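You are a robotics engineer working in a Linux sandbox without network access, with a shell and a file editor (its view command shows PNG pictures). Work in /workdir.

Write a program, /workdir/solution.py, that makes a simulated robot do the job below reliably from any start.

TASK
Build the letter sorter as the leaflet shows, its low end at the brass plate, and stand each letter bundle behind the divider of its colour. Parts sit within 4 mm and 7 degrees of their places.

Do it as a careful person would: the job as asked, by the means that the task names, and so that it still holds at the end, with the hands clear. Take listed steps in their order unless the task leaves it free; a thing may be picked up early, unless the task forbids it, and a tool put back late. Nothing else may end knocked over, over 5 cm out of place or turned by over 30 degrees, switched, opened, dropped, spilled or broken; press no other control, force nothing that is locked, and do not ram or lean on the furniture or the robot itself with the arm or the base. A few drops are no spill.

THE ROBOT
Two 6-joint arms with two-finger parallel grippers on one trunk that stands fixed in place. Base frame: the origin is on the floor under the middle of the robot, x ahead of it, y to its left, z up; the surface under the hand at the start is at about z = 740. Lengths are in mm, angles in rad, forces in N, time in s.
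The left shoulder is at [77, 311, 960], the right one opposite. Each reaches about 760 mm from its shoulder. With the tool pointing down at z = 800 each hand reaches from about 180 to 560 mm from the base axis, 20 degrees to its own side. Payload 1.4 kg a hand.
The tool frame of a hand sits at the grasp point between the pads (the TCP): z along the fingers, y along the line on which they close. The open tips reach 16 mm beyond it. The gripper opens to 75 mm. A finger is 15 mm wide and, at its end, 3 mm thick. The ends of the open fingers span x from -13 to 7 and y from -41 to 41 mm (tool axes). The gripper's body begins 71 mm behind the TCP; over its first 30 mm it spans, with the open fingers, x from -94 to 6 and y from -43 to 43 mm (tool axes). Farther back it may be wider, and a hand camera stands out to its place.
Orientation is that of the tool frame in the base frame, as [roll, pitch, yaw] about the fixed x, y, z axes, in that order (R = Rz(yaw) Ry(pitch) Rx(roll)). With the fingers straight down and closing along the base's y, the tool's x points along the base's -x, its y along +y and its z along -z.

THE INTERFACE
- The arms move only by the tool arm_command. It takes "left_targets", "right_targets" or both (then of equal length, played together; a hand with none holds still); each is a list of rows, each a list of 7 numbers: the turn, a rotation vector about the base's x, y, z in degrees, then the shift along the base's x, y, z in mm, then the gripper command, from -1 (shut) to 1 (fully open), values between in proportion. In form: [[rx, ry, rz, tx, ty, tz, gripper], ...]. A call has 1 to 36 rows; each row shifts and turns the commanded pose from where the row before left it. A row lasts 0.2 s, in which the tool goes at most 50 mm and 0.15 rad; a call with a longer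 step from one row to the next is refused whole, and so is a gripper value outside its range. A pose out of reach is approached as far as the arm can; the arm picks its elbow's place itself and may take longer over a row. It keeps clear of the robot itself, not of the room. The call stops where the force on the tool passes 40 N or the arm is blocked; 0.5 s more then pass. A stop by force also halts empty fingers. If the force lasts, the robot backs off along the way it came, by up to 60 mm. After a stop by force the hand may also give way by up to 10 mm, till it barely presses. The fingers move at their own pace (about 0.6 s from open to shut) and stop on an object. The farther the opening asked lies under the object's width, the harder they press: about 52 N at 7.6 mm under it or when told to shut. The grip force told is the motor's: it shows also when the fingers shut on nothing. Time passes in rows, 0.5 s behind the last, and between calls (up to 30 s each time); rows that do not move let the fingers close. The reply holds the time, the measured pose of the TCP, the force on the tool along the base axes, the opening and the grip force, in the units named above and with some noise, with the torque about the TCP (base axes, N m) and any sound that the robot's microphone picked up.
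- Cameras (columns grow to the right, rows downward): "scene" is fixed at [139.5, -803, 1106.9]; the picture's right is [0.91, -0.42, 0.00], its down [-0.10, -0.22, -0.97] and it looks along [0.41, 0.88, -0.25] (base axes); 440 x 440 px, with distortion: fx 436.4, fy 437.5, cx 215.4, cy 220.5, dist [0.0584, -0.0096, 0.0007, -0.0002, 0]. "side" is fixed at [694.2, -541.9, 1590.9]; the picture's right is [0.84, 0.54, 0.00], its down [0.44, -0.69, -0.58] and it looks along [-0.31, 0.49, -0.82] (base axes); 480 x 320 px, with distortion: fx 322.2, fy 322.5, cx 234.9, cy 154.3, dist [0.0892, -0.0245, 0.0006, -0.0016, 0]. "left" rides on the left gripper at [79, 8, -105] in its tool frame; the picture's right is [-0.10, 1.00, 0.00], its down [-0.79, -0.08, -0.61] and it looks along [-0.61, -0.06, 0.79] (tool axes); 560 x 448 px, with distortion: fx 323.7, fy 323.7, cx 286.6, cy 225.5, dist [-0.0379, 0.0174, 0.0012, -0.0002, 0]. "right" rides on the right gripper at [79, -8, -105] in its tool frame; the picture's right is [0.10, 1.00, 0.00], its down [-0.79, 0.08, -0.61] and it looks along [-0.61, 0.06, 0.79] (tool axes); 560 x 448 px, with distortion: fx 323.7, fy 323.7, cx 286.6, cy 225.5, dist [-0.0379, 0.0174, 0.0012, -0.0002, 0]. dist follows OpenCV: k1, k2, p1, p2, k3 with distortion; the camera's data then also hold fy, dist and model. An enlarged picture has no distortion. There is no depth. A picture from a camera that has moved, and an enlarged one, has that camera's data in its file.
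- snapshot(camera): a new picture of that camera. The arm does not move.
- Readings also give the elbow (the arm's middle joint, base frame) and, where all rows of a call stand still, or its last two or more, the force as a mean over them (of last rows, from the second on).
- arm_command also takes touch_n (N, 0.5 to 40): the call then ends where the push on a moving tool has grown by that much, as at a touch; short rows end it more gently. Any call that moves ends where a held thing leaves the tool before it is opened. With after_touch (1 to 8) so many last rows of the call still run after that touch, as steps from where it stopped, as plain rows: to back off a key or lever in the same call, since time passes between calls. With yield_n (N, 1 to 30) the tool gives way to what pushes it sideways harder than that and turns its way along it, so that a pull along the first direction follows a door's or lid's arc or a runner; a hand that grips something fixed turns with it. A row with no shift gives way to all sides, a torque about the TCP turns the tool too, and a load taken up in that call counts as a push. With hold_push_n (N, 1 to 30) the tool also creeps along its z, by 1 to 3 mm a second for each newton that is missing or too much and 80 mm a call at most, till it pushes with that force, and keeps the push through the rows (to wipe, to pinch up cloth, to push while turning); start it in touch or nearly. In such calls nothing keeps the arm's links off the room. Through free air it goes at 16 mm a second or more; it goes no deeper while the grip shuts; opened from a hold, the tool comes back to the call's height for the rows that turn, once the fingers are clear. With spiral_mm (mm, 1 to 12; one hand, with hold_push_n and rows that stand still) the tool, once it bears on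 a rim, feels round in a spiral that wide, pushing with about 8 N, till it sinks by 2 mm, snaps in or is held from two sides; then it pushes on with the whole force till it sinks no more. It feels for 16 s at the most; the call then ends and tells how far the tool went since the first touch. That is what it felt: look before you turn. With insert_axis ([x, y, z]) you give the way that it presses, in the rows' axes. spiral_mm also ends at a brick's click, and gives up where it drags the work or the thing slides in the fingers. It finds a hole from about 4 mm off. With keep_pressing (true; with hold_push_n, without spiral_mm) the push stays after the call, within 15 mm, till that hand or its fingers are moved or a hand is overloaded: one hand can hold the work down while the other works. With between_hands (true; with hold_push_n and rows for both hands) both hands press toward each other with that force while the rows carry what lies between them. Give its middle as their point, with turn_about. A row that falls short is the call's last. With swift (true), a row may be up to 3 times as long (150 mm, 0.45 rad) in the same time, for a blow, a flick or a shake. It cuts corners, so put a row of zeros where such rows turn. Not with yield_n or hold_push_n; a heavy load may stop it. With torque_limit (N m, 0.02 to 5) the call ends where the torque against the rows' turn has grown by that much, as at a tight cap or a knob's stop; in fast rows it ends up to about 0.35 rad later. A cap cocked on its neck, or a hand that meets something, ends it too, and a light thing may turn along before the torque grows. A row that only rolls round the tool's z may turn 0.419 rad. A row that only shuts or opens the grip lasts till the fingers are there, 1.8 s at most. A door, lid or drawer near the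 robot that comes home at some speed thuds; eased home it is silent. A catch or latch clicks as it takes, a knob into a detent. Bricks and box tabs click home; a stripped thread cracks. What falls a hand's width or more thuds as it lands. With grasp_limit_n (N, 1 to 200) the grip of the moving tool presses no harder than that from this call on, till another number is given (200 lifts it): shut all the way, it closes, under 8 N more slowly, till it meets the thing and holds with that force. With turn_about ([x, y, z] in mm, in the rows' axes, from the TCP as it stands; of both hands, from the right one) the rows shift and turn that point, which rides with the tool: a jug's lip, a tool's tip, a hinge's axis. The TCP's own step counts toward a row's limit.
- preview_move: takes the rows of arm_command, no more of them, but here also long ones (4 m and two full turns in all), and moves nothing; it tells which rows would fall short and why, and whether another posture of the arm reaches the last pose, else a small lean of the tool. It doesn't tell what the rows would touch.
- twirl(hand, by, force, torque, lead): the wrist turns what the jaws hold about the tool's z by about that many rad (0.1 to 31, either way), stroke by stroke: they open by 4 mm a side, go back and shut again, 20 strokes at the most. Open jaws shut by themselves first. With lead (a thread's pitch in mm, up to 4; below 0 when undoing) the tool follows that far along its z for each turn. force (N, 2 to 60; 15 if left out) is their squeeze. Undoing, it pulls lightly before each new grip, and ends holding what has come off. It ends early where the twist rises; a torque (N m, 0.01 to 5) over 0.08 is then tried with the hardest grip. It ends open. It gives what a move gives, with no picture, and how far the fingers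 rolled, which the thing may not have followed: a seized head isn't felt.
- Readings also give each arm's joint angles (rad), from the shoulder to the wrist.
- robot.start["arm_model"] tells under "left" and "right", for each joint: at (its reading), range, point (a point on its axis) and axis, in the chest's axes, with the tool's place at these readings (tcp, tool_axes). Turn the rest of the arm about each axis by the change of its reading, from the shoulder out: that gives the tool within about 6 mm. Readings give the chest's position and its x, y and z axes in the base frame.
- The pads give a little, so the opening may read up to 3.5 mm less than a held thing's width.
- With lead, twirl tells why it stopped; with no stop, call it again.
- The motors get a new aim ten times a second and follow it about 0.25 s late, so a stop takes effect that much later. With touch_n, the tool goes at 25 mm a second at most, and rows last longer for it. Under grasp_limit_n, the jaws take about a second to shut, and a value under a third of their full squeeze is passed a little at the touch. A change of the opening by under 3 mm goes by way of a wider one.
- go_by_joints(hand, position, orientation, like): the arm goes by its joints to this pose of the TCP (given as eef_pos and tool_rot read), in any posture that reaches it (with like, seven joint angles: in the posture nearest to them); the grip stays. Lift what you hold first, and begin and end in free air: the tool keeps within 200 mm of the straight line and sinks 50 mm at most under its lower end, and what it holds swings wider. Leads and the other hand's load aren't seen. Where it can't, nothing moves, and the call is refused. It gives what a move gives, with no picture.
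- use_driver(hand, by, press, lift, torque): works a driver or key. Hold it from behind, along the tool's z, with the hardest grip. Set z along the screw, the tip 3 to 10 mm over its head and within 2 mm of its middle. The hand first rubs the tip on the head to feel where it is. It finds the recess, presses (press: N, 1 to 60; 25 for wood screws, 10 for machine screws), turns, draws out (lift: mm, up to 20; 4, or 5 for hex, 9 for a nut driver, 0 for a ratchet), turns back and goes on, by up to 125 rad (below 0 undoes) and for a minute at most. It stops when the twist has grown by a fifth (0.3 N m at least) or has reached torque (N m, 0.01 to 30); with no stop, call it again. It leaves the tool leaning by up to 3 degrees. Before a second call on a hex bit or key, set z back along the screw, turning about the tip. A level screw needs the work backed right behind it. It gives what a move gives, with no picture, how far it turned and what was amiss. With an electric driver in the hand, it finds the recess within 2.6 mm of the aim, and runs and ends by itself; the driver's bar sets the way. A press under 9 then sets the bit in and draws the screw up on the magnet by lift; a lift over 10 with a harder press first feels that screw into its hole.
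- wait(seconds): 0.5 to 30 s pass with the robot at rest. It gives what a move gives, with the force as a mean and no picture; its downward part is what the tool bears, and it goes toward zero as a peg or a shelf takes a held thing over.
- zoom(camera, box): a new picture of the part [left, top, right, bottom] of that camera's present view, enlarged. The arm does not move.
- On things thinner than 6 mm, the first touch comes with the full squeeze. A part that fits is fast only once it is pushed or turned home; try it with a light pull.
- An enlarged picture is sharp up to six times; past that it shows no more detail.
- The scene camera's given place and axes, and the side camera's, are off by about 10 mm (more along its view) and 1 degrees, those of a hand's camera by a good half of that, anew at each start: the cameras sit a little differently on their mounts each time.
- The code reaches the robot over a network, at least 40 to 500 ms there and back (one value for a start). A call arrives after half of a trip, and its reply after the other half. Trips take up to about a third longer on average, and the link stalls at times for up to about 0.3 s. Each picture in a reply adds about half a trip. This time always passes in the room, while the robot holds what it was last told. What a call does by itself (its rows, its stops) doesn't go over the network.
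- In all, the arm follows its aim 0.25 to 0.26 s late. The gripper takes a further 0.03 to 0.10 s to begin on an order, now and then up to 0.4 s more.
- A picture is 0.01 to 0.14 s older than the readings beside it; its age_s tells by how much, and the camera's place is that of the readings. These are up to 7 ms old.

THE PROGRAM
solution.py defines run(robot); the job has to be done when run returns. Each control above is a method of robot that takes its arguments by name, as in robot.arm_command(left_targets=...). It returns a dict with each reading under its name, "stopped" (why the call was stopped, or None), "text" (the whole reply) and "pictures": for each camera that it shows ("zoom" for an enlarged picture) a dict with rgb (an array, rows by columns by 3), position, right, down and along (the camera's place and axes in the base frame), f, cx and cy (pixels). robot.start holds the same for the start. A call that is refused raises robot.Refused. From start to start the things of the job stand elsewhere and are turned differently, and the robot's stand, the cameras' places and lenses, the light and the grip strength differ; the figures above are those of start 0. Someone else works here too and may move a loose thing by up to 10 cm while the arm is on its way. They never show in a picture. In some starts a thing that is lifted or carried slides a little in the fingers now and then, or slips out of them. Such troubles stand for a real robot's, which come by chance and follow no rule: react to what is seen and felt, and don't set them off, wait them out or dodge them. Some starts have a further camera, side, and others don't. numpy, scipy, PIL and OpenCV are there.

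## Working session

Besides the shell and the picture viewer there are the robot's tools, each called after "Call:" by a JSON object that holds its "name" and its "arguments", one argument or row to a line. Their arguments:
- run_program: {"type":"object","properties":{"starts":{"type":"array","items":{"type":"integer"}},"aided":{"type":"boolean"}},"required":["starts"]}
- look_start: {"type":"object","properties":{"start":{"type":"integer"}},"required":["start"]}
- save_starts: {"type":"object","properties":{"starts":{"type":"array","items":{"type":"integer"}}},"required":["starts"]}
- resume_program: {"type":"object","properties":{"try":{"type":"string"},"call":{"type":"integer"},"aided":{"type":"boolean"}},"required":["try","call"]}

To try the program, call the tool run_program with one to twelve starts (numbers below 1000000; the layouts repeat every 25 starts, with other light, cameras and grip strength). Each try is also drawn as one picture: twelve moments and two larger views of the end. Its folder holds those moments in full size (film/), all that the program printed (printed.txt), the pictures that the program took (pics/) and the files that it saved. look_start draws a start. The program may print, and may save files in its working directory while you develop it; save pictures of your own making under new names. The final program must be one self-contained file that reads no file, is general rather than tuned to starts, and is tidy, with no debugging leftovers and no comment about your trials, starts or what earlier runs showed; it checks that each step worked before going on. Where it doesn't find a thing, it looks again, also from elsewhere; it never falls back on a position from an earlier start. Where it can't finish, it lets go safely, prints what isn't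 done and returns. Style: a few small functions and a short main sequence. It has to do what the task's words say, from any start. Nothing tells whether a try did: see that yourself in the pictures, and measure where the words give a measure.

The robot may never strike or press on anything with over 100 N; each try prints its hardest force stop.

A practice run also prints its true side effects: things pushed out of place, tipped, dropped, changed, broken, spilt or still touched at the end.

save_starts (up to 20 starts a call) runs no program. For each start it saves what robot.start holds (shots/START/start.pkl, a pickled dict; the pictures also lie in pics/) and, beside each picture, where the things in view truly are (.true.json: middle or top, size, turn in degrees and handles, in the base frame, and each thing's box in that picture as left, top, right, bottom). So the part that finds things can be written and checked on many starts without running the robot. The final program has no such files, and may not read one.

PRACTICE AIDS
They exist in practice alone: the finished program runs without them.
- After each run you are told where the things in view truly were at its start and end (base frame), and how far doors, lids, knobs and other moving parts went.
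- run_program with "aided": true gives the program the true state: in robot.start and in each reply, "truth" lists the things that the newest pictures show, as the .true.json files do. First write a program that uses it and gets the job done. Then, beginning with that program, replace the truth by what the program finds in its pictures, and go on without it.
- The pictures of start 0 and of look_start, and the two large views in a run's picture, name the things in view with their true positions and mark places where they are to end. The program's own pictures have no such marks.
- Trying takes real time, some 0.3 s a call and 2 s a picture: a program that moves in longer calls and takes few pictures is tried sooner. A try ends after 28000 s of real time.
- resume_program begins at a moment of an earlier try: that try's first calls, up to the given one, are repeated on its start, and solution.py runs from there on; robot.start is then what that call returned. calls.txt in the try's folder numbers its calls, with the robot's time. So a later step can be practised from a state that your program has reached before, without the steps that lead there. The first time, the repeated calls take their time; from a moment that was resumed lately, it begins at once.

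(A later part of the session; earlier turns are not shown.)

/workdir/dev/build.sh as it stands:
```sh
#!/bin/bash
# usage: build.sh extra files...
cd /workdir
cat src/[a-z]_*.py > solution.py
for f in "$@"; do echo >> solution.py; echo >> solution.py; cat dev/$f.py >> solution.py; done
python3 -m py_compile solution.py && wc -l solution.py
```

```bash
cd /workdir; cat src/h_*.py; cat dev/dbg.py dev/quick.py dev/drops.py
```

```text
# ---------------------------------------------------------------- fetching a part that has fallen

PUSHING_WIDTH = 10


def unexplained(view, scene, part):
    """For a view's coarse cells: the depth of what is known to be there, and how much better each stuff would suit."""
    (maps, rays), eye = view.coarse(), view.T[:3, 3]
    known = [thing for thing in scene.things if thing is not part]
    solids = solids_of(known) + [scene.table()] + [(shape, view.T @ T) for shape, T in view.riders]
    depths = np.array([first_hit(eye, rays, [solid]) for solid in solids])
    stuffs = [np.unique(thing.shape.samples[:, 12]).astype(int) for thing in known] + [[STUFF.index('table')]] * 2
    expected = np.array([maps[own].max(0) for own in stuffs])[depths.argmin(0), np.arange(len(rays))]
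    gains = maps - np.where(np.isfinite(depths.min(0)), expected, 1)
    gains[:, -1] = 0
    return depths.min(0), gains


def colour_merit(views, scene, part):
    """A measure of how much of the unexplained colour a part would account for, by its turns and its middle's places."""
    clues, spots = [(view, *unexplained(view, scene, part)) for view in views], part.shape.spots

    def merit(turns, places):
        R, total = turns.as_matrix().swapaxes(1, 2), 0
        points, normals = (spots[:, :3] - part.middle) @ R + places[:, None], spots[:, 3:6] @ R
        for view, depth, gains in clues:
            cells, away = view.cells(points), (points - view.T[:3, 3]) @ view.T[:3, 2]
            area = (normals * (view.T[:3, 3] - points)).sum(-1).clip(0) / away ** 3
            total += (gains[spots[:, 6].astype(int), cells] * area * (away < depth[cells] + 4)).sum(1)
        return total
    return merit


def likely_rests(views, scene, part):
    """Poses of a part, flat or aslant and near where it was, that suit the colours in the views."""
    merit, random, count = colour_merit(views, scene, part), scene.random, 4000

    def lowest(turns):
        return TABLE - ((part.corners - part.middle) @ turns.as_matrix()[:, 2].T).min(0)

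    for flat, T in product((True, False, False), (part.T, scene.holder_of(part).T @ part.slot)):
        angles = random.random((count, 3)) * 360
        angles[:, :2] = (0, 90) if flat else angles[:, :2]
        turns = Rotation.from_euler('yxz', angles, degrees=True)
        heights = lowest(turns) + random.choice([0, 10, 24, 24, 100 * random.random()], count)
        places = np.c_[apply(T, part.middle)[:2] + random.normal(0, 70, (count, 2)), heights]
        for spread in (16, 12, 9, 7, 5, 4, 3, 2):
            best = np.argsort(-merit(turns, places))[:60].repeat(20)
            wobble = random.normal(0, spread, (2, len(best), 3))
            turns = Rotation.from_rotvec(wobble[0] * (Z if flat else .7), degrees=True) * turns[best]
            places = places[best] + wobble[1]
            places[:, 2] = np.maximum(places[:, 2], lowest(turns))
        best = merit(turns, places).argmax()
        for flip in (0 * Z, 180 * X, 180 * Y, 180 * Z):
            yield pose(places[best], turns[best].as_rotvec(degrees=True)) @ pose(turn=flip) @ pose(-part.middle)


def lettering(view, scene, part):
    """How much more lettering the view shows in the upper half of a bundle's band than in the lower."""
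    z, x = np.mgrid[9:82:2, -32:33:2]
    face = np.full(x.shape, 12 * np.sign(apply(inv(part.T), view.T[:3, 3])[1]))
    points = apply(part.T, np.stack([x, face, z], -1))
    free = ~view.hidden(points.reshape(-1, 3), solids_of(scene.things)).reshape(x.shape)
    roughness = abs(np.gradient(np.log(view.colours(view.project(points)).sum(-1) + 12), axis=1))
    return ((roughness - .03) * free * np.sign(z - 45)).sum()


def make_out(views, scene, part):
    """Finds how a fallen part lies: the pose, resting on something, at which the views show most of its edges."""
    holder, trials = scene.holder_of(part), [(0, part.T)]
    around = solids_of(thing for thing in scene.things if thing is not part) + [scene.table()]
    toppled = [holder.T @ part.slot @ pose((0, aside, 15 + abs(tilt) / 30), tilt * X)
               for aside in (-20, 0, 20) for tilt in (-90, -50, -20, 20, 50, 90)]
    for T in [holder.T @ part.slot, scene.plinth.T @ part.place, *toppled, *likely_rests(views, scene, part)]:
        part.T = T
        share = best_fit(views, [part], scene.things, (part, T, (6, 6, 6, 12, 12, 12), None), (30, 10, 4), (8, 4))
        shown = sum(len(visible_edges(view, part.shape, part.T, solids_of(scene.things))) for view in views)
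        resting = clearance(apply(part.T, part.shape.points()), around).min() < 6
        trials.append(((share - .5) * shown * resting, part.T))
    evidence, found = max(trials, key=lambda trial: trial[0])
    part.T = found if evidence > 15 else trials[0][1]
    if evidence <= 15:
        raise Trouble(f'the {part.name} cannot be found')
    if part.kind == 'bundle' and sum(lettering(view, scene, part) for view in views) < 0:
        part.T = part.T @ pose(part.size[2] * Z, 180 * Y)
    for (base, seat), turn in product(((holder, part.slot), (scene.plinth, part.place)), (0, 180)):
        if near(part.T, base.T @ seat @ pose(turn=turn * Z), 8, 7):
            part.base, part.seat = base, seat @ pose(turn=turn * Z)


def locate(scene, part):
    """Looks from three places for a part that has fallen, and notes how it lies."""
    spot, views = np.r_[apply(part.T, part.middle)[:2], TABLE + 40], []
    hand, bases = scene.hands[int(spot[1] < 0)], sorted(scene.bases, key=lambda base: norm(base.T[:3, 3] - spot))
    eyes = np.mgrid[100:spot[0] - 20:40, -250:251:50, 1040:1101:30].reshape(3, -1).T + spot[1] * Y
    poses = np.array([hand.aimed(eye, spot) for eye in eyes])
    cost = scene.shuffled(norm(eyes - spot, axis=1) + 20 * np.maximum(0, 10 - hand.reach(poses)), 40)
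    stand_back(scene.other(hand), scene, 2)
    hand.opening = 75
    for _ in range(3):
        hand.travel(poses[cost.argmin()], scene.headroom())
        cost += 2 * np.maximum(0, 220 - norm(eyes - eyes[cost.argmin()], axis=1))
        if not views:
            with suppress(Lost):
                sight(hand, scene, bases[1])
            views.append(sight(hand, scene, bases[0]))
        elif lock(hand, view := hand.look(), scene, bases[0]) > SEEN:
            views.append(view)
            hand.seen_from(view)
    make_out(views, scene, part)


def rim_grips(part, depth):
    """Grips from all round a part's rim, and their awkwardness."""
    samples, solid, rows = part.shape.samples, [(part.shape, np.eye(4))], []
    for x, _, z, *_, out_x, _, out_z in samples[(samples[:, 10] > .9) & (abs(samples[:, 7]) < .1)][::4, :9]:
        for lean, way in product(range(-40, 41, 20), (0, 180)):
            grip = pose((x, 0, z), Y * bearing((-out_z, -out_x))) @ pose(depth * Z, lean * Y) @ pose(turn=way * Z)
            if clearance(apply(grip, [(-9, 0, 5), (12, 0, 5), (0, 0, 18)]), solid).max() < 0:
                rows.append((grip, abs(lean) / 20 + norm(grip[:3, 3] - part.middle) / 25))
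    (grips, cost), aloft = columns(rows), pose(2 * TABLE * Z)
    free = room_for_hand(aloft @ grips, part.wide, [(part.shape, aloft)])
    return grips[free], cost[free]


def loose_grips(part):
    """Rim grips, deep or shallow and aslant, and pinches across the edges of a board: each with its slant and cost."""
    rows = [(grip, np.eye(4), cost) for grip, cost in zip(*rim_grips(part, part.depth))]
    for (grip, cost), slant in product(zip(*rim_grips(part, 2)), (0, -22, 22)):
        rows.append((grip, pose(7 * Z, slant * X) @ pose(-7 * Z), cost + 6 + abs(slant) / 2))
    for (spot, turn), side, way in product(PINCHES.get(part.kind, ()), (-90, 90), (0, 180)):
        rows.append((pose(spot, side * X) @ pose(turn=(turn + way) * Z) @ pose((1, 0, -9.5)), np.eye(4), 14))
    return columns(rows)


def gap_on_the_way(tool, opening, solids):
    """How near the hand comes to the solids on its way in along the fingers."""
    hand, way = hand_shape(opening, camera=True), [tool @ pose(-back * Z) for back in (0, 30, 70, 110)]
    gap = clearance(np.concatenate([apply(T, hand.points()) for T in way]), solids).min()
    points = np.concatenate([apply(T, shape.points()) for shape, T in solids])
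    return min(gap, clearance(points, [(hand, T) for T in way]).min()) if gap > 0 else gap


def with_room(merits, gap, ample):
    """The merits of the better choices, less what each lacks of an ample gap. Those with hardly any gap drop out."""
    rated = np.full(len(merits), -np.inf)
    for index in np.argsort(-merits)[:500]:
        if merits[index] > max(rated.max() - 4, -70) and (share := min(1, gap(index) / ample)) > .3:
            rated[index] = merits[index] - 20 * (1 - share)
    return rated


def best_places(hand, scene, part, grips):
    """For each grip on a part: the pose on the plinth that the hand can best give it, and the reach in hand there."""
    places, fits = room_on_plinth(scene, part, grips)
    reach = np.where(fits, spare_reach(hand, scene.plinth.T @ places[:, None] @ grips), -200)
    return places[reach.argmax(0)], reach.max(0)


def best_fetch(scene, part):
    """The merit, the hand, the grip, its slant and the opening with which a fallen part is best picked up."""
    (grips, slants, cost), solids = loose_grips(part), solids_of(scene.things) + [scene.table()]
    tools, pinch = part.T @ grips @ slants, abs(grips[:, 1, 1]) < .5
    openings = np.where(pinch, PINCH_WIDTH.get(part.kind, 0) + (4 if part.kind == 'divider' else 12), part.wide)
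    cost = scene.shuffled(cost + 12 * tools[:, 2, 2], 3)
    merits = np.array([spare_reach(hand, tools, tools @ pose(-80 * Z)) - cost
                       + 12 * (best_places(hand, scene, part, grips)[1] > 0) for hand in scene.hands])
    rated = with_room(merits.max(0), lambda i: gap_on_the_way(tools[i] @ pose(-13 * Z * pinch[i]), openings[i], solids), 4)
    best = rated.argmax()
    return rated[best], scene.hands[merits[:, best].argmax()], grips[best], slants[best], openings[best]


def pushes(scene, part):
    """Ways to push a flat bundle till it juts out from what it lies on: merit, hand, grip in its frame, and shift."""
    start, middle = part.T, apply(part.T, part.middle)
    around = solids_of(thing for thing in scene.things if thing is not part) + [scene.table()]
    for axis in (X, -X, Z, -Z):
        way, half = unit(start[:3, :3] @ axis * (1, 1, 0)), abs(part.size @ axis) / 2
        lengths = np.arange(10, 250, 4)
        length = lengths[np.argmax(clearance(middle - 16 * Z + np.outer(lengths + half - 32, way), around) > 0)]
        path = apply(start, part.shape.points()) + 5 * Z + np.linspace(0, length, 8)[:, None, None] * way
        if clearance(path, around).min() > 0:
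            part.T = shifted(start, way * length)
            merit, part.T = best_fetch(scene, part)[0] - length / 10, start
            for hand, (turn, flank) in product(scene.hands, ((180, 8), (90, 10), (-90, 10), (0, 17))):
                tool = pose(middle - way * (half + flank + 10) + 13 * Z, (bearing(way) + turn) * Z) @ DOWN
                tools = [tool, shifted(tool, way * (length + 10))]
                if min(gap_on_the_way(T, PUSHING_WIDTH, around) for T in tools) > 3:
                    yield merit + spare_reach(hand, *tools), hand, inv(start) @ tool, way * length


def push_out(scene, part):
    """Pushes a bundle that lies too flat to be gripped to where a finger can get under it."""
    ways = [way for way in pushes(scene, part) if way[0] > -100] if part.kind == 'bundle' else []
    if not ways:
        raise Trouble(f'the {part.name} lies where it cannot be gripped')
    _, hand, grip, shift = max(ways, key=lambda way: way[0])
    stand_back(scene.other(hand), scene, 2)
    hand.opening = PUSHING_WIDTH
    hand.travel(part.T @ grip, scene.headroom())
    eye_on(hand, scene, part)
    home_in(hand, lambda: shifted(part.T @ grip, 40 * Z), lambda: eye_on(hand, scene, part), 2.5)
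    tool = part.T @ grip
    hand.go(tool, shifted(tool, shift + 10 * unit(shift)), shifted(tool, shift), shifted(tool, shift + 40 * Z), pace=7)
    part.T = shifted(part.T, shift)


def take_loose(hand, scene, part, grip, opening):
    """Takes a part that stands in no base, after a look at it from aside."""
    tool, hand.opening = part.T @ grip, opening
    away = 2 * unit(tool[:3, 3] - apply(scene.other(hand).T, -120 * Z)) + (0, hand.side, 1)
    hand.travel(tool @ pose((0, 80 * np.sign(away @ tool[:3, 1]), -100)), scene.headroom())
    eye_on(hand, scene, part, (4, 4, 4, 14, 14, 14))
    hand.travel(part.T @ grip @ pose(-80 * Z), scene.headroom())
    out = -(part.T @ grip)[:3, 2]
    try:
        hand.hold = take(hand, scene, part, grip, out)
    except Trouble:
        hand.go(shifted(hand.T, 40 * out))
        raise
    hand.part = part


def check_hold(hand, scene):
    """Looks how the part sits in the hand; it may have swung about the line on which the fingers close."""
    part = hand.part
    swing = abs(hand.hold[1, :3])
    eye_on(hand, scene, part, (*(2 + 10 * swing), 6, 6, 6))
    hand.hold = inv(hand.T) @ part.T


def meeting(giver, scene, part):
    """The pose in the air in which a part is best handed over, and the grip by which the other hand takes it."""
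    taker, (grips, cost), count = scene.other(giver), rim_grips(part, part.depth), 20000
    holding = [(hand_shape(giver.width, camera=True), inv(giver.hold))]
    worth = np.maximum(best_places(taker, scene, part, grips)[1], -40) - scene.shuffled(cost, 5)
    worth = with_room(worth, lambda i: gap_on_the_way(grips[i], part.wide, holding), 70)
    poses, trials = np.tile(np.eye(4), (count, 1, 1)), []
    poses[:, :3, :3] = Rotation.from_quat(scene.random.normal(size=(count, 4))).as_matrix()
    poses[:, :3, 3] = scene.random.uniform((250, -100, 60), (480, 100, 180), (count, 3)) + scene.headroom() * Z
    for best in np.argsort(-worth)[:12]:
        given, taken = poses @ inv(giver.hold), poses @ grips[best]
        outline = np.r_[apply(inv(giver.hold), giver.outline()), apply(grips[best], HAND_CORNERS)]
        too_low = (poses[:, 2, :3] @ outline.T).min(1) + poses[:, 2, 3] < scene.headroom()
        between_wrists = ((given - taken) @ (-44, 0, -166, 1))[:, 1] * giver.side
        merit = spare_reach(giver, given) + spare_reach(taker, taken, taken @ pose(-100 * Z)) + worth[best]
        merit += np.minimum(between_wrists, 350) / 10 - 15 * (given + taken)[:, 2, 2] - 500 * too_low
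        trials.append((merit.max(), poses[merit.argmax()], grips[best]))
    merit, T, grip = max(trials, key=lambda trial: trial[0])
    if merit == -np.inf:
        raise Trouble(f'the {part.name} leaves no room for the other hand')
    return T, grip


def hand_over(giver, scene, part):
    """Passes a part to the other hand."""
    taker = scene.other(giver)
    stand_back(taker, scene, 2)
    T, grip = meeting(giver, scene, part)
    giver.travel(T @ inv(giver.hold), scene.headroom())
    check_hold(giver, scene)
    take_loose(taker, scene, part, grip, part.wide)
    let_go(giver, part, -giver.T[:3, 2])
    stand_back(giver, scene, 2)


def fetch(scene, part):
    """Finds a fallen part, and picks it up unless it stands in a base."""
    for _ in range(3):
        locate(scene, part)
        if part.base:
            return
        merit, hand, grip, slant, opening = best_fetch(scene, part)
        if merit > -np.inf:
            stand_back(scene.other(hand), scene, 2)
            take_loose(hand, scene, part, grip @ slant, opening)
            hand.hold = slant @ hand.hold
            return
        push_out(scene, part)
    raise Trouble(f'the {part.name} lies where it cannot be gripped')


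def retrieve(scene, part):
    """Gets hold of a fallen part, and passes it from hand to hand till it is held so that it can go in."""
    if not scene.hand_with(part):
        fetch(scene, part)
    for _ in range(3):
        if hand := scene.hand_with(part):
            hand.go(hand.raised(hand.T, scene.headroom()), pace=8)
            check_hold(hand, scene)
            (place,), (reach,) = best_places(hand, scene, part, inv(hand.hold)[None])
            if reach < -30:
                hand_over(hand, scene, part)
                continue
            part.place = place
        part.fallen = False
        return
    raise Trouble(f'the {part.name} is not held so that it can go in')
# ---- development only
import time as _t, pickle as _pk, traceback as _tb
np.set_printoptions(precision=1, suppress=True, linewidth=200, legacy='1.25')
def heading(T): return bearing(T[:, 0])
_log = open('log.txt', 'w')
_S = SimpleNamespace(n=0, t=0, truth={}, scene=None, depth=0, ov=0, last=None, shares=[])
def L(*a): print('%3d %4.0f' % (_S.n, _S.t), ' ' * _S.depth, ' '.join(' '.join(map(str, a)).split()).replace('[ ', '[').replace(' ]', ']').replace('-0. ', '0 ').replace('. ', ' ').replace('.]', ']'), file=_log, flush=True)
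class Spy:
    def __init__(s, r):
        s.r = r; s.start = r.start; s.Refused = r.Refused; s.keep(r.start)
    def keep(s, rep):
        tr = rep.get('truth')
        if tr:
            tr = tr['things'] if isinstance(tr, dict) and 'things' in tr else tr
            _S.truth = tr
    def __getattr__(s, k):
        f = getattr(s.r, k)
        def g(**kw):
            rep = f(**kw); _S.n += 1; _S.t = rep.get('t', _S.t); s.keep(rep); _S.last = rep
            if rep.get('stopped') and 'left the tool' in rep['stopped']: print('DROP', _S.n, [(h.part.name, h.T[:3, 3].round()) for h in _S.scene.hands if h.part], rep['stopped'][:18])
            if rep.get('stopped'): L('STOPPED', rep['stopped'], rep['text'][:200].replace('\n', ' | '))
            if k == 'arm_command':
                for line in rep['text'].split('\n'):
                    if 'out of reach' in line: L('TEXT', line[:300], [np.round(v, 2).tolist() for kk, v in rep.items() if 'joint angles' in kk])
                for line in rep['text'].split('\n'):
                    if 'sound' in line.lower() or 'heard' in line.lower(): L('SOUND', line[:200])
            return rep
        return g
def overlay(view, things, solids, k=2):
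    im = cv2.resize(np.clip(view.rgb[..., ::-1], 0, 255).astype(np.uint8), None, fx=k, fy=k, interpolation=cv2.INTER_CUBIC)
    for t in things:
        s = visible_edges(view, t.shape, t.T, [(o.shape, o.T) for o in solids])
        if not len(s): continue
        off, st, g, w = edge_candidates(view, s, 4)
        ok = ((abs(off) < 1.3) & (st > .15)).any(1)
        for u, o in zip((view.project(s[:, :3]) + .5) * k - .5, ok): cv2.circle(im, tuple(np.round(u * 4).astype(int)), 4, (0, 255, 0) if o else (255, 0, 255), -1, 8, 2)
    return im
def true_T(thing):
    name = {'plinth': 'sorter plinth', 'first rail': 'stepped rail', 'second rail': 'stepped rail'}.get(thing.name, thing.name.replace(' bundle', ' letter bundle'))
    c = [t for t in _S.truth if t['name'] == name]
    if not c: return None
    t = min(c, key=lambda t: norm(np.array(t['centre']) - apply(thing.T, Z * t['size'][2] / 2)))
    return t
def rel_err(part):
    "estimate minus truth of the part's middle, in the plinth's frame"
    pl = _S.scene.plinth; a, b = true_T(part), true_T(pl)
    if not a or not b: return ''
    P = on_table(*b['centre'][:2], b['yaw'])
    tr = apply(inv(P), a['centre']); es = apply(inv(pl.T) @ part.T, Z * a['size'][2] / 2)
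    return 'err %s yaw %.1f tilt %s' % (es - tr, (heading(inv(pl.T) @ part.T) - a['yaw'] + b['yaw'] + 90) % 180 - 90, a['tilt'])
def base_err(base):
    a = true_T(base)
    if not a: return ''
    return 'err %s %.1f' % (base.T[:2, 3] - a['centre'][:2], (heading(base.T) - a['yaw'] + 180) % 360 - 180)
def wrap(name, before=None, after=None, owner=None):
    f = getattr(owner, name) if owner else globals()[name]
    def g(*a, **k):
        if before: L(name, before(*a, **k))
        _S.depth += bool(before)
        try: r = f(*a, **k)
        except Trouble as e:
            L('!!', name, e); raise
        finally: _S.depth -= bool(before)
        if after:
            o = after(r, *a, **k)
            if o is not None: L(name, o)
        return r
    setattr(owner, name, g) if owner else globals().__setitem__(name, g)
_fits = []
def _fit_after(r, views, things, solids, beliefs, radii):
    _fits.append((r, views, things, solids)); del _fits[:-6]
def _save(tag, views, things, solids):
    for i, v in enumerate(views):
        cv2.imwrite('ov_%03d_%s%d.jpg' % (_S.n, tag, i), overlay(v, things, solids, 1.5), [1, 88])
def _dump(tag, **k):
    sc = _S.scene
    _pk.dump(dict(T={t.name: t.T for t in sc.things}, base={t.name: t.base and t.base.name for t in sc.things}, seat={t.name: t.seat for t in sc.things}, truth=_S.truth,
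                  place={t.name: t.place for t in sc.things}, fallen={t.name: t.fallen for t in sc.things}, dragged={t.name: t.dragged for t in sc.things}, front=sc.front, arranged=sc.arranged,
                  hands={h.name: dict(opening=h.opening, given_mount=h.given_mount, lens={k: v for k, v in h.lens.items() if k != 'rgb'}, T=h.T, read=h.read, mount=h.mount, balance=h.balance, width=h.width, hold=h.hold, part=h.part and h.part.name) for h in sc.hands}, **k),
             open('st_%03d_%s.pkl' % (_S.n, tag), 'wb'))
def _sight_after(v, hand, scene, base, *a, **k):
    if v is None: return '%s %s None' % (hand.name, base.name)
    _save('s', [v], scene.group(base), scene.things + [scene.other(hand)]); _dump('s', view=v.T)
    return '%s %s %.2f (%s) e %s %s' % (hand.name[0], base.name[:6], _S.share, ' '.join('%d' % (10 * t.share) for t in scene.group(base)), hand.error, base_err(base))
def _watch_after(res, hand, scene, *a, **k):
    r, views, things, solids = _fits[-1]; part = hand.part or things[-1]
    _save('w', views, things, solids); _dump('w', views=[v.T for v in views])
    off = own_step(scene.plinth.T @ part.place, part.T)
    f = _S.last.get(hand.name + '_ft_force')
    return '%.2f %.2f off %s hold %s %s' % (part.share, r, off, own_step(_S.hold0, hand.hold), rel_err(part))
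def _take_after(r, hand, scene, thing, grip, *a, **k):
    _S.hold0 = inv(grip)
    return 'width %.1f off %s' % (hand.width, own_step(thing.T @ grip, hand.T))
def _follow_after(r, hand, poses, *a, **k):
    return '%s %d -> %s lag %s F %s' % (hand.name[0], len(poses), hand.T[:3, 3], step_to(hand.read, hand.aim), np.array(_S.last[hand.name + '_ft_force']).round())
wrap('fit', after=_fit_after)
wrap('lock', after=lambda r, *a, **k: (setattr(_S, 'share', r), _S.shares.append(r))[0])
wrap('calibrate', after=lambda r, h: '%s %s %s' % (h.name, r, own_step(h.given_mount, h.mount)))
wrap('search', after=lambda r, h, v, sc, b, *a: (_save('f', [v], sc.group(b), sc.things), '%s %s %s %s %s' % (b.name, r, b.T[:2, 3], round(heading(b.T)), base_err(b)) + ' shares ' + ' '.join('%.2f' % x for x in _S.shares[-6:]))[1])
_sight0 = sight
def sight(hand, scene, base, *a, **k):
    try: return _sight0(hand, scene, base, *a, **k)
    except Lost:
        v = _fits[-1][1][0]; _save('x', [v], scene.group(base), scene.things); _dump('x', view=hand.T @ hand.mount); L('lost %.2f' % _S.share, base_err(base)); raise
wrap('sight', after=_sight_after)
wrap('watch', after=_watch_after)
wrap('table_front', after=lambda r, *a: r)
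wrap('face_brass_plate', before=lambda sc: '', after=lambda r, sc: base_err(sc.plinth))
wrap('take', before=lambda h, sc, t, g, *a, **k: '%s %s x %d lean %d' % (h.name, t.name, g[0, 3], np.degrees(np.arcsin(-g[2, 0]))), after=_take_after)
wrap('slide', before=lambda sc, b, s: '%s %s' % (b.name, s), after=lambda r, sc, b, s: 'dragged %s' % b.dragged)
wrap('square_up', after=lambda r, sc: '%s %s %s' % (sc.hands[0].error, sc.hands[1].error, base_err(sc.plinth)))
wrap('plinth_slide', after=lambda r, sc: str(r))
wrap('recover', before=lambda *a: '')
def _gd(g): return 'at %s z %s y %s' % (g[:3, 3], (10 * g[:3, 2]).round(), (10 * g[:3, 1]).round())
def _abs_err(part):
    t = true_T(part)
    return 'mid %s y %s z %s' % (apply(part.T, part.corners.mean(0)), 10 * part.T[:3, 1], 10 * part.T[:3, 2]) + (' true %s tilt %s' % (t['centre'], t['tilt']) if t else '')
wrap('make_out', before=lambda v, sc, p: (_dump('M', views=[x.T for x in v], part=p.name), _pk.dump([(x.rgb.astype(np.float16), x.f, x.centre, x.T, x.riders and (x.riders[0][0].boxes, x.riders[0][1])) for x in v], open('views_%03d.pkl' % _S.n, 'wb')), len(v))[2], after=lambda r, v, sc, p: (_save('m', v, [p], sc.things), _dump('m', views=[x.T for x in v]), '%s %s' % (p.base and p.base.name, _abs_err(p)))[2])
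wrap('best_fetch', after=lambda r, sc, p: '%.0f %s %s slant %.1f open %s world %s %s' % (r[0], r[1].name, _gd(r[2]), r[3][1, 2], r[4], _gd(p.T @ r[2] @ r[3]), r[1].posture(p.T @ r[2] @ r[3])[1].round()))
wrap('meeting', after=lambda r, g, sc, p: '%s giver %s taker %s' % (_gd(r[1]), g.posture(r[0] @ inv(g.hold))[1].round(), sc.other(g).posture(r[0] @ r[1])[1].round()))
wrap('check_hold', after=lambda r, h, sc: '%s' % own_step(_S.hold0, h.hold))
for _n in ('locate', 'hand_over', 'take_loose', 'retrieve', 'push_out', 'put_back', 'lay_down', 'misplaced'): wrap(_n, before=lambda *a: '')
_eye0 = eye_on
def eye_on(hand, scene, thing, *a):
    T = thing.T
    try: _eye0(hand, scene, thing, *a)
    finally:
        if not thing.base and thing not in scene.bases:
            v = _fits[-1][1][0]; _save('e', [v], [thing], scene.things + [scene.other(hand)]); _dump('e', view=v.T)
            L('eye_on %s %.2f moved %s %s' % (hand.name[0], thing.share, own_step(T, thing.T), _abs_err(thing)))
wrap('put', before=lambda h, *a: h.part.name)
wrap('let_go', before=lambda h, *a: '')
wrap('build', before=lambda sc, p: p.name)
wrap('follow', after=_follow_after, owner=Hand)
wrap('grip', after=lambda r, h, o: '%s %s -> %.1f' % (h.name[0], o, r), owner=Hand)
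wrap('__init__', after=lambda r, sc, *a: setattr(_S, 'scene', sc), owner=Scene)
_run = run
def run(robot):
    t0 = _t.process_time()
    try: _run(Spy(robot))
    except Exception: print(_tb.format_exc()[-60:]); L(_tb.format_exc())
    print('calls', _S.n, 't', _S.t, 'cpu %d' % (_t.process_time() - t0))
# ---- practice: drop, retrieve and put back, without building
def _quick(robot):
    scene = Scene(robot)
    persist(survey, scene)
    rng = np.random.default_rng(int(abs(scene.plinth.T[0, 3] * 1000)))
    def pick(scene, part):
        if part.fallen: retrieve(scene, part)
        if not scene.hand_with(part):
            arrange_holder(scene, part)
            hand = scene.hand_for(part); grip, _ = best_way(scene, part)
            approach(hand, scene, part, grip)
            hand.hold = take(hand, scene, part, grip); hand.part, part.base = part, None
            hand.go(shifted(hand.T, 25 * Z), pace=6)
    def arrange_holder(scene, part):
        if part.base.T[0, 3] > 500 and can_slide(scene, part.base, step := np.array([0, 0, 0, 470 - part.base.T[0, 3], 0, 0])): slide(scene, part.base, step)
    def back(scene, part):
        if part.fallen: retrieve(scene, part)
        if scene.hand_with(part): put_back(scene.hand_with(part), scene)
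    for i in QUICK:
        part = scene.parts[i]
        persist(pick, scene, part); hand = scene.hand_with(part)
        way = unit((scene.plinth.T[:3, 3] - hand.T[:3, 3]) * (1, 1, 0))
        hand.go(hand.raised(hand.T, scene.headroom()), pace=30)
        step = np.r_[rng.normal(0, 1, 3) * (.5, .5, 2), way * rng.uniform(0, 10) + rng.normal(0, 6, 3) * (1, 1, 0)]
        hand.opening = hand.width + 8
        with suppress(Trouble): hand.command([step] * 3)
        hand.grip(0); print('PRACTICE DROP', _S.n, part.name); L('PRACTICE DROP', part.name)
        recover(scene, None)
        try:
            for scene.troubles in range(4):
                try:
                    if scene.troubles: recover(scene, last)
                    back(scene, part); break
                except Trouble as e: print(' ', e); last = e
            else: print('FAILED', part.name); part.T = part.T; continue
        finally: pass
        if part is not scene.parts[QUICK[-1]] and KEEP_OUT: pass
    withdraw(scene)
KEEP_OUT = False
QUICK = [8, 9, 7, 10, 1, 0]
_run = _quick
# ---- practice drops
_put0 = put
_D = SimpleNamespace(done=set(), rng=None, which=None)
def put(hand, scene):
    part = hand.part
    if _D.rng is None:
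        _D.rng = np.random.default_rng(int(abs(scene.plinth.T[0, 3] * 1000)))
        _D.which = DROP_PLAN(_D.rng)
    i = scene.parts.index(part)
    if i in _D.which and i not in _D.done:
        _D.done.add(i)
        top = hand.raised(hand.T, scene.headroom())
        way = unit((scene.plinth.T[:3, 3] - hand.T[:3, 3]) * (1, 1, 0))
        hand.go(top, pace=30)
        step = np.r_[_D.rng.normal(0, 1, 3) * (.5, .5, 2), way * _D.rng.uniform(2, 14) + _D.rng.normal(0, 4, 3) * (1, 1, 0)]
        hand.opening = hand.width + 8
        try: hand.command([step] * 3)
        finally: hand.opening = 0
        hand.grip(0)
        print('PRACTICE DROP', _S.n, part.name); L('PRACTICE DROP', part.name)
        raise Trouble('dropped')
    return _put0(hand, scene)
def DROP_PLAN(rng): return [0, 1, 2 + int(rng.integers(0, 3)), 5 + int(rng.integers(0, 2)), 7, 8, 9, 10]
```

```bash
cd /workdir; dev/build.sh; grep -v -e ' follow ' -e ' sight ' -e ' grip ' runs/024_start17/log.txt | cut -c1-210 | awk '/first rail|second rail/{f=1} f' | head -120
```

```text
1664 solution.py
128  466  take left second rail x 60 lean 30
135  477  take width 5.0 off [-0.1 -0.1 0 0.4 1.1 -1.7]
138  482  SOUND heard: thud
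139  483  PRACTICE DROP second rail
139  483  recover
139  483  retrieve
139  483   locate
142  491    !! locate the left hand has been held up on its way
142  491   !! retrieve the left hand has been held up on its way
142  491  recover
142  491  retrieve
142  491   locate
150  505    make_out 3
150  505    make_out None mid [603.5 181.6 796.4] y [10 0.2 -0.4] z [0.4 0 10] true [602.0, 182.0, 797.0] tilt 0
150  505   best_fetch 11 left at [-21.9 0 68] z [0 0 -10] y [0 -10 -0] slant -0.4 open 24 world at [601 203.4 815.1] z [3 0 -9] y [-9 0 -3] [-7 -24 1 97]
151  531   take_loose
153  536    eye_on l 0.56 moved [0.9 0 -1 0.3 18.5 0.5] mid [621.2 181.7 796.3] y [10 0.1 -0.2] z [0.2 0 10] true [602.0, 182.0, 797.0] tilt 0
154  538    take left second rail x -21 lean 0
155  538     eye_on l 0.81 moved [0.4 -0.4 1.5 -8.1 -26.7 -10.4] mid [593.9 190.1 786.5] y [10 0.3 -0.1] z [0.1 0 10] true [602.0, 182.0, 797.0] tilt 0
157  541     eye_on l 0.82 moved [0.8 0.8 0.4 -2.7 12.2 9.4] mid [605.5 192.4 795.7] y [10 0.4 0] z [0 -0.1 10] true [602.0, 182.0, 797.0] tilt 0
159  542     eye_on l 0.86 moved [0.2 -0.5 -0.3 0.8 0.2 0.9] mid [605.5 192.1 796.6] y [10 0.3 0] z [0 0 10] true [602.0, 182.0, 797.0] tilt 0
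161  547    take width 7.7 off [-2.1 0.1 0.2 1.9 8.9 -0.1]
163  552   eye_on l 0.70 moved [0.1 0 0.4 0 1.1 -0] mid [609.8 193.1 924.7] y [9.2 0.4 3.8] z [-3.8 -0.1 9.2] true [606.0, 182.0, 924.0] tilt 21
163  552   check_hold [22.1 -0.4 0.3 -0.2 23.1 5.3]
163  552   hand_over
164  554    meeting at [62 0 11.8] z [-9 0 3] y [0 -10 -0] giver [-21 -20 -59 108] taker [43 -44 26 24]
166  562    eye_on l 0.71 moved [-0.6 0 -0.3 0 -1.2 0] mid [301.7 8.7 1006.1] y [9.8 -2 -0.2] z [1.8 8.4 5.2] true [309.0, 2.0, 1005.0] tilt 57
166  562    check_hold [21.3 -0.4 0 1 22.1 4.6]
166  562    take_loose
168  568     eye_on r 0.60 moved [3.2 5.9 1.2 23.9 2 -45.7] mid [290.3 -44.5 1007.2] y [9.9 -1.4 -0] z [1.2 7.9 6] true [309.0, 3.0, 1005.0] tilt 57
169  571     take right second rail x 62 lean 69
170  571      eye_on r 0.83 moved [1.2 0 -2 0.1 3.5 0.1] mid [292.7 -44.9 1007.3] y [9.9 -1.5 0.4] z [0.9 7.9 6] true [309.0, 2.0, 1005.0] tilt 57
172  573      eye_on r 0.84 moved [0.2 0 0.1 0 -1 0] mid [291.6 -44.7 1007.2] y [9.9 -1.4 0.4] z [0.9 7.9 6] true [309.0, 2.0, 1005.0] tilt 57
174  577     take width 5.5 off [0.2 0 0 1.2 -1.7 0]
174  577    let_go
179  587   eye_on r 0.81 moved [0 0 0 0 -1.5 0] mid [291.6 -45 1006.1] y [9.9 -1.4 0.4] z [0.9 8 6] true [308.0, 3.0, 1004.0] tilt 57
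179  587   check_hold [0.2 -0.5 0.1 -0.8 0.1 -0.4]
179  587   hand_over
180  589    meeting at [-62 0 38.1] z [8 0 -6] y [0 10 0] giver [16 -105 65 7] taker [-22 -43 -58 -70]
182  596    eye_on r 0.86 moved [1.6 0 -0.1 0 -0.9 -0] mid [414 -23.7 1029.1] y [9.2 -1.5 3.7] z [-3.2 2.9 9] true [433.0, 26.0, 1026.0] tilt 22
182  596    check_hold [1.9 -0.7 0.1 -1.7 0.2 -2.2]
182  596    take_loose
184  601     eye_on l 0.33 moved [-6.4 -7.1 4.7 -9.7 -13.6 -13.2] mid [414.5 -11.2 1010] y [9.6 -1.1 2.5] z [-1.9 3.9 9] true [433.0, 26.0, 1026.0] tilt 23
184  601     !! take_loose the second rail is not where it should be
184  601    !! hand_over the second rail is not where it should be
184  601   !! retrieve the second rail is not where it should be
184  601  recover
184  601  retrieve
186  602   eye_on r 0.84 moved [0.1 0 0 0 -0.9 0] mid [414.8 -23.1 1027.3] y [9.2 -1.5 3.7] z [-3.2 2.9 9] true [433.0, 26.0, 1026.0] tilt 23
186  602   check_hold [2.2 -0.9 0.1 -2.7 0.3 -4]
186  602   hand_over
187  608    meeting at [-45.4 0 38.8] z [8 0 -6] y [0 10 0] giver [13 -97 66 27] taker [-27 -60 -56 -66]
189  612    eye_on r 0.85 moved [-0.1 0 0.1 0 -1 0] mid [410.5 -50.2 1091.2] y [8.2 -1.5 5.5] z [-4.7 3.9 7.9] true [426.0, -1.0, 1091.0] tilt 33
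189  612    check_hold [2.2 -1 0.1 -3.5 0.4 -5.8]
189  612    take_loose
191  619     eye_on l 0.64 moved [-2.6 -3.3 2.1 -39.5 -4 21.3] mid [413.3 -3.1 1096.4] y [8.5 -1.3 5.1] z [-4.1 4.4 8] true [426.0, -1.0, 1092.0] tilt 33
192  621     take left second rail x -45 lean 50
193  621      eye_on l 0.79 moved [-1 0 0.4 0 3.7 -0.1] mid [417.3 -3.8 1098.7] y [8.6 -1.4 4.9] z [-3.9 4.3 8.1] true [426.0, -1.0, 1092.0] tilt 33
195  624      eye_on l 0.71 moved [-0.6 0 0.1 0 -0.4 -0] mid [417.4 -3.8 1098.7] y [8.7 -1.4 4.8] z [-3.8 4.3 8.2] true [426.0, -1.0, 1092.0] tilt 33
197  627      eye_on l 0.62 moved [-0.2 0 -1.3 -0.1 -4.6 0] mid [413.6 -3 1096.6] y [8.6 -1.6 4.8] z [-3.8 4.3 8.2] true [426.0, -1.0, 1092.0] tilt 33
199  629      eye_on l 0.67 moved [-0.6 0 -0.1 0 -0.4 0] mid [413.7 -3.1 1096.7] y [8.6 -1.7 4.8] z [-3.7 4.3 8.2] true [426.0, -1.0, 1092.0] tilt 33
201  632     take width 5.2 off [0 0 0.4 1.8 1.4 0.1]
201  632    let_go
204  639    TEXT right hand out of reach, approached as far as the arm can: row 7 (row 7: joint 4, 5 at its end (1 is at the shoulder); short by 2.0 mm and 0.07 rad) [[0.34, 0.16, 0.0, 1.68, 0.43, 0.4, -1.26], 
205  640    !! hand_over the right arm has come to the end of its reach
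205  640   !! retrieve the right arm has come to the end of its reach
205  640  recover
205  640  retrieve
207  641   eye_on l 0.44 moved [0.2 0 -0.3 0 -3.5 -0] mid [411.6 -3.3 1094.8] y [8.6 -1.7 4.8] z [-3.8 4.3 8.2] true [425.0, -1.0, 1091.0] tilt 33
207  641   check_hold [0.3 -0.1 -0.2 0.7 -2 -0.5]
207  641  put_back
208  643   TEXT right hand out of reach, approached as far as the arm can: row 3 (row 3: joint 5 at its end (1 is at the shoulder); short by 3.0 mm and 0.052 rad) [[0.34, 0.16, 0.0, 1.68, 0.43, 0.4, -1.26], [-0
209  644   !! put_back the right arm has come to the end of its reach
210  648  SOUND heard: thud
210  648  take left first rail x 20 lean 50
213  651   lost 0.05 err [3.7 6.5] 0.4
213  651   !! take the board holder is not where it was
213  651  recover
215  659   TEXT right hand out of reach, approached as far as the arm can: row 4 (row 4: joint 5 at its end (1 is at the shoulder); short by 5.0 mm and 0.087 rad) [[0.54, -0.19, 0.0, 1.69, 1.35, 1.64, 0.45], [-
216  660   !! recover the right arm has come to the end of its reach
216  660  recover
217  666  take left first rail x 20 lean 50
222  671   !! take the first rail is not where it should be
222  671  recover
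222  671  retrieve
222  671   locate
223  676    TEXT right hand out of reach, approached as far as the arm can: row 6 (row 6: joint 4 at its end (1 is at the shoulder); short by 5.0 mm and 0.07 rad) [[0.06, 1.18, 0.0, 0.52, 1.2, 0.64, -1.43], [-0
224  677    !! locate the right arm has come to the end of its reach
224  677   !! retrieve the right arm has come to the end of its reach
224  677  recover
224  677  retrieve
224  677   locate
227  690    lost 0.55 err [-26 -16.1] 2.5
232  701    make_out 3
232  701    make_out None mid [572.1 181.7 796.9] y [10 0.4 0] z [0 0 10] true [566.0, 179.0, 797.0] tilt 0
232  701   best_fetch 7 left at [65.8 0 96] z [0 0 -10] y [0 10 0] slant 0.4 open 24 world at [571.8 115.8 843.2] z [4 0 -9] y [9 0 4] [-28 -25 13 -64]
233  728   take_loose
235  732    eye_on l 0.70 moved [0.9 0 0.7 0.1 -6.6 -0.1] mid [564.7 181.3 796.7] y [10 0.5 0.2] z [-0.2 0 10] true [566.0, 179.0, 797.0] tilt 0
236  735    take left first rail x 65 lean 0
237  735     eye_on l 0.39 moved [1.9 1.3 0.7 -4.1 6.2 -11.5] mid [569.4 184.6 785.2] y [10 0.6 0.5] z [-0.5 -0.3 10] true [566.0, 179.0, 797.0] tilt 0
239  740     eye_on l 0.27 moved [0.3 -0.9 2.3 0.6 -0.7 1.1] mid [568.3 184.7 786.3] y [9.9 1 0.6] z [-0.6 -0.1 10] true [566.0, 179.0, 797.0] tilt 0
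239  740     !! take the first rail is not where it should be
240  742    !! take_loose the first rail is not where it should be
240  742   !! retrieve the first rail is not where it should be
240  742  recover
240  742  retrieve
240  742   locate
248  761    make_out 3
248  761    make_out None mid [575.5 174.7 797.2] y [10 0.4 0.1] z [-0.1 -0.1 10] true [566.0, 179.0, 797.0] tilt 0
248  761   best_fetch 27 left at [74.6 0 85.2] z [8 0 -6] y [0 10 0] slant 0.0 open 24 world at [578 99.9 832.8] z [0 -8 -6] y [10 0 0] [-10 -19 -47 -73]
249  784   take_loose
251  789    eye_on l 0.84 moved [-0.6 -3 -0.5 15.1 -1.4 6.4] mid [575 162 803.5] y [10 0.3 0] z [0 0.4 10] true [566.0, 179.0, 797.0] tilt 0
252  792    take left first rail x 74 lean 50
253  792     eye_on l 0.54 moved [-0.3 0 0 0 0.7 -0] mid [576 162.1 803.5] y [10 0.3 -0] z [0 0.4 10] true [566.0, 179.0, 797.0] tilt 0
255  795     eye_on l 0.70 moved [0.3 0 0.4 0 0 -0] mid [575.7 162.1 803.5] y [10 0.4 0] z [0 0.4 10] true [566.0, 179.0, 797.0] tilt 0
257  797     eye_on l 0.62 moved [-0.3 0 0.1 0 -1.8 0] mid [574.2 162 803.5] y [10 0.4 -0] z [0 0.4 10] true [566.0, 179.0, 797.0] tilt 0
259  799     eye_on l 0.68 moved [0 0 0.2 0 -0.6 0] mid [573.6 162 803.5] y [10 0.4 -0] z [0 0.4 10] true [566.0, 179.0, 797.0] tilt 0
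260  800     TEXT left hand out of reach, approached as far as the arm can: row 1 (row 1: joint 4 at its end (1 is at the shoulder); short by 16.0 mm and 0.035 rad) [[-0.08, 0.9, 0.0, 0.78, 1.4, 0.64, -1.64], [
261  801     !! take the left arm has come to the end of its reach
262  803    !! take_loose the left arm has come to the end of its reach
```

Call:
{"name": "run_program", "arguments": {
  "starts": [28,34]
}}

```text
start 28: the program ran to its end; ended at 1035 s after 471 calls; force stops 0; side effects: none; picture: runs/025_start28/film.png
truly, at the start (base frame, mm): sorter plinth middle [468.0, -5.0, 752.0], turned -178.0 degrees; stepped rail middle [567.0, 322.0, 797.0], turned -67.0 degrees; stepped rail middle [601.0, 336.0, 797.0], turned -67.0 degrees; green divider middle [499.0, 293.0, 794.0], turned -67.0 degrees; yellow divider middle [397.0, 249.0, 794.0], turned -67.0 degrees; red divider middle [533.0, 307.0, 794.0], turned -67.0 degrees; blue divider middle [431.0, 264.0, 794.0], turned -67.0 degrees; black divider middle [465.0, 278.0, 794.0], turned -67.0 degrees; green letter bundle middle [536.0, -259.0, 793.0], turned -83.0 degrees; yellow letter bundle middle [421.0, -274.0, 793.0], turned -83.0 degrees; red letter bundle middle [594.0, -251.0, 793.0], turned -83.0 degrees; blue letter bundle middle [479.0, -266.0, 793.0], turned -83.0 degrees; letter holder middle [507.0, -262.0, 753.0], turned -83.0 degrees; board holder middle [499.0, 293.0, 751.0], turned -67.0 degrees
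truly, at the end (base frame, mm): sorter plinth middle [380.0, -18.0, 752.0], turned -178.0 degrees; stepped rail middle [330.0, -21.0, 799.0], turned -88.0 degrees; stepped rail middle [430.0, -16.0, 799.0], turned -88.0 degrees; green divider middle [376.0, 61.0, 812.0], turned -178.0 degrees; yellow divider middle [378.0, 22.0, 826.0], turned 3.0 degrees; red divider middle [380.0, -18.0, 840.0], turned 3.0 degrees; blue divider middle [382.0, -59.0, 854.0], turned 3.0 degrees; black divider middle [383.0, -100.0, 868.0], turned 3.0 degrees; green letter bundle middle [379.0, 43.0, 851.0], turned -177.0 degrees; yellow letter bundle middle [380.0, 3.0, 865.0], turned -177.0 degrees; red letter bundle middle [380.0, -38.0, 879.0], turned -177.0 degrees; blue letter bundle middle [382.0, -78.0, 893.0], turned -177.0 degrees; letter holder middle [519.0, -262.0, 753.0], turned -85.0 degrees; board holder middle [515.0, 295.0, 751.0], turned -67.0 degrees
Trouble: the blue divider has not gone in.
The sorter is built and filled.

start 34: the program ran to its end; ended at 800 s after 395 calls; force stops 0; side effects: none; picture: runs/025_start34/film.png
truly, at the start (base frame, mm): sorter plinth middle [435.0, -90.0, 752.0], turned -98.0 degrees; stepped rail middle [507.0, 161.0, 797.0], turned -107.0 degrees; stepped rail middle [542.0, 150.0, 797.0], turned -107.0 degrees; green divider middle [436.0, 182.0, 794.0], turned -107.0 degrees; yellow divider middle [330.0, 215.0, 794.0], turned -107.0 degrees; red divider middle [471.0, 172.0, 794.0], turned -107.0 degrees; blue divider middle [365.0, 204.0, 794.0], turned -107.0 degrees; black divider middle [401.0, 193.0, 794.0], turned -107.0 degrees; green letter bundle middle [434.0, -332.0, 793.0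], turned -98.0 degrees; yellow letter bundle middle [319.0, -316.0, 793.0], turned -98.0 degrees; red letter bundle middle [491.0, -340.0, 793.0], turned -98.0 degrees; blue letter bundle middle [376.0, -324.0, 793.0], turned -98.0 degrees; letter holder middle [405.0, -328.0, 753.0], turned -98.0 degrees; board holder middle [436.0, 182.0, 751.0], turned -107.0 degrees
truly, at the end (base frame, mm): sorter plinth middle [347.0, -50.0, 752.0], turned -89.0 degrees; stepped rail middle [349.0, -100.0, 799.0], turned 1.0 degrees; stepped rail middle [347.0, 0.0, 799.0], turned 1.0 degrees; green divider middle [268.0, -52.0, 812.0], turned -89.0 degrees; yellow divider middle [308.0, -51.0, 826.0], turned -89.0 degrees; red divider middle [348.0, -50.0, 840.0], turned -89.0 degrees; blue divider middle [388.0, -50.0, 854.0], turned -89.0 degrees; black divider middle [430.0, -49.0, 868.0], turned -89.0 degrees; green letter bundle middle [287.0, -51.0, 851.0], turned -89.0 degrees; yellow letter bundle middle [328.0, -50.0, 865.0], turned -89.0 degrees; red letter bundle middle [369.0, -50.0, 879.0], turned -89.0 degrees; blue letter bundle middle [408.0, -49.0, 893.0], turned -89.0 degrees; board holder middle [429.0, 184.0, 751.0], turned -108.0 degrees; letter holder middle [405.0, -328.0, 753.0], turned -98.0 degrees
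The sorter is built and filled.
```

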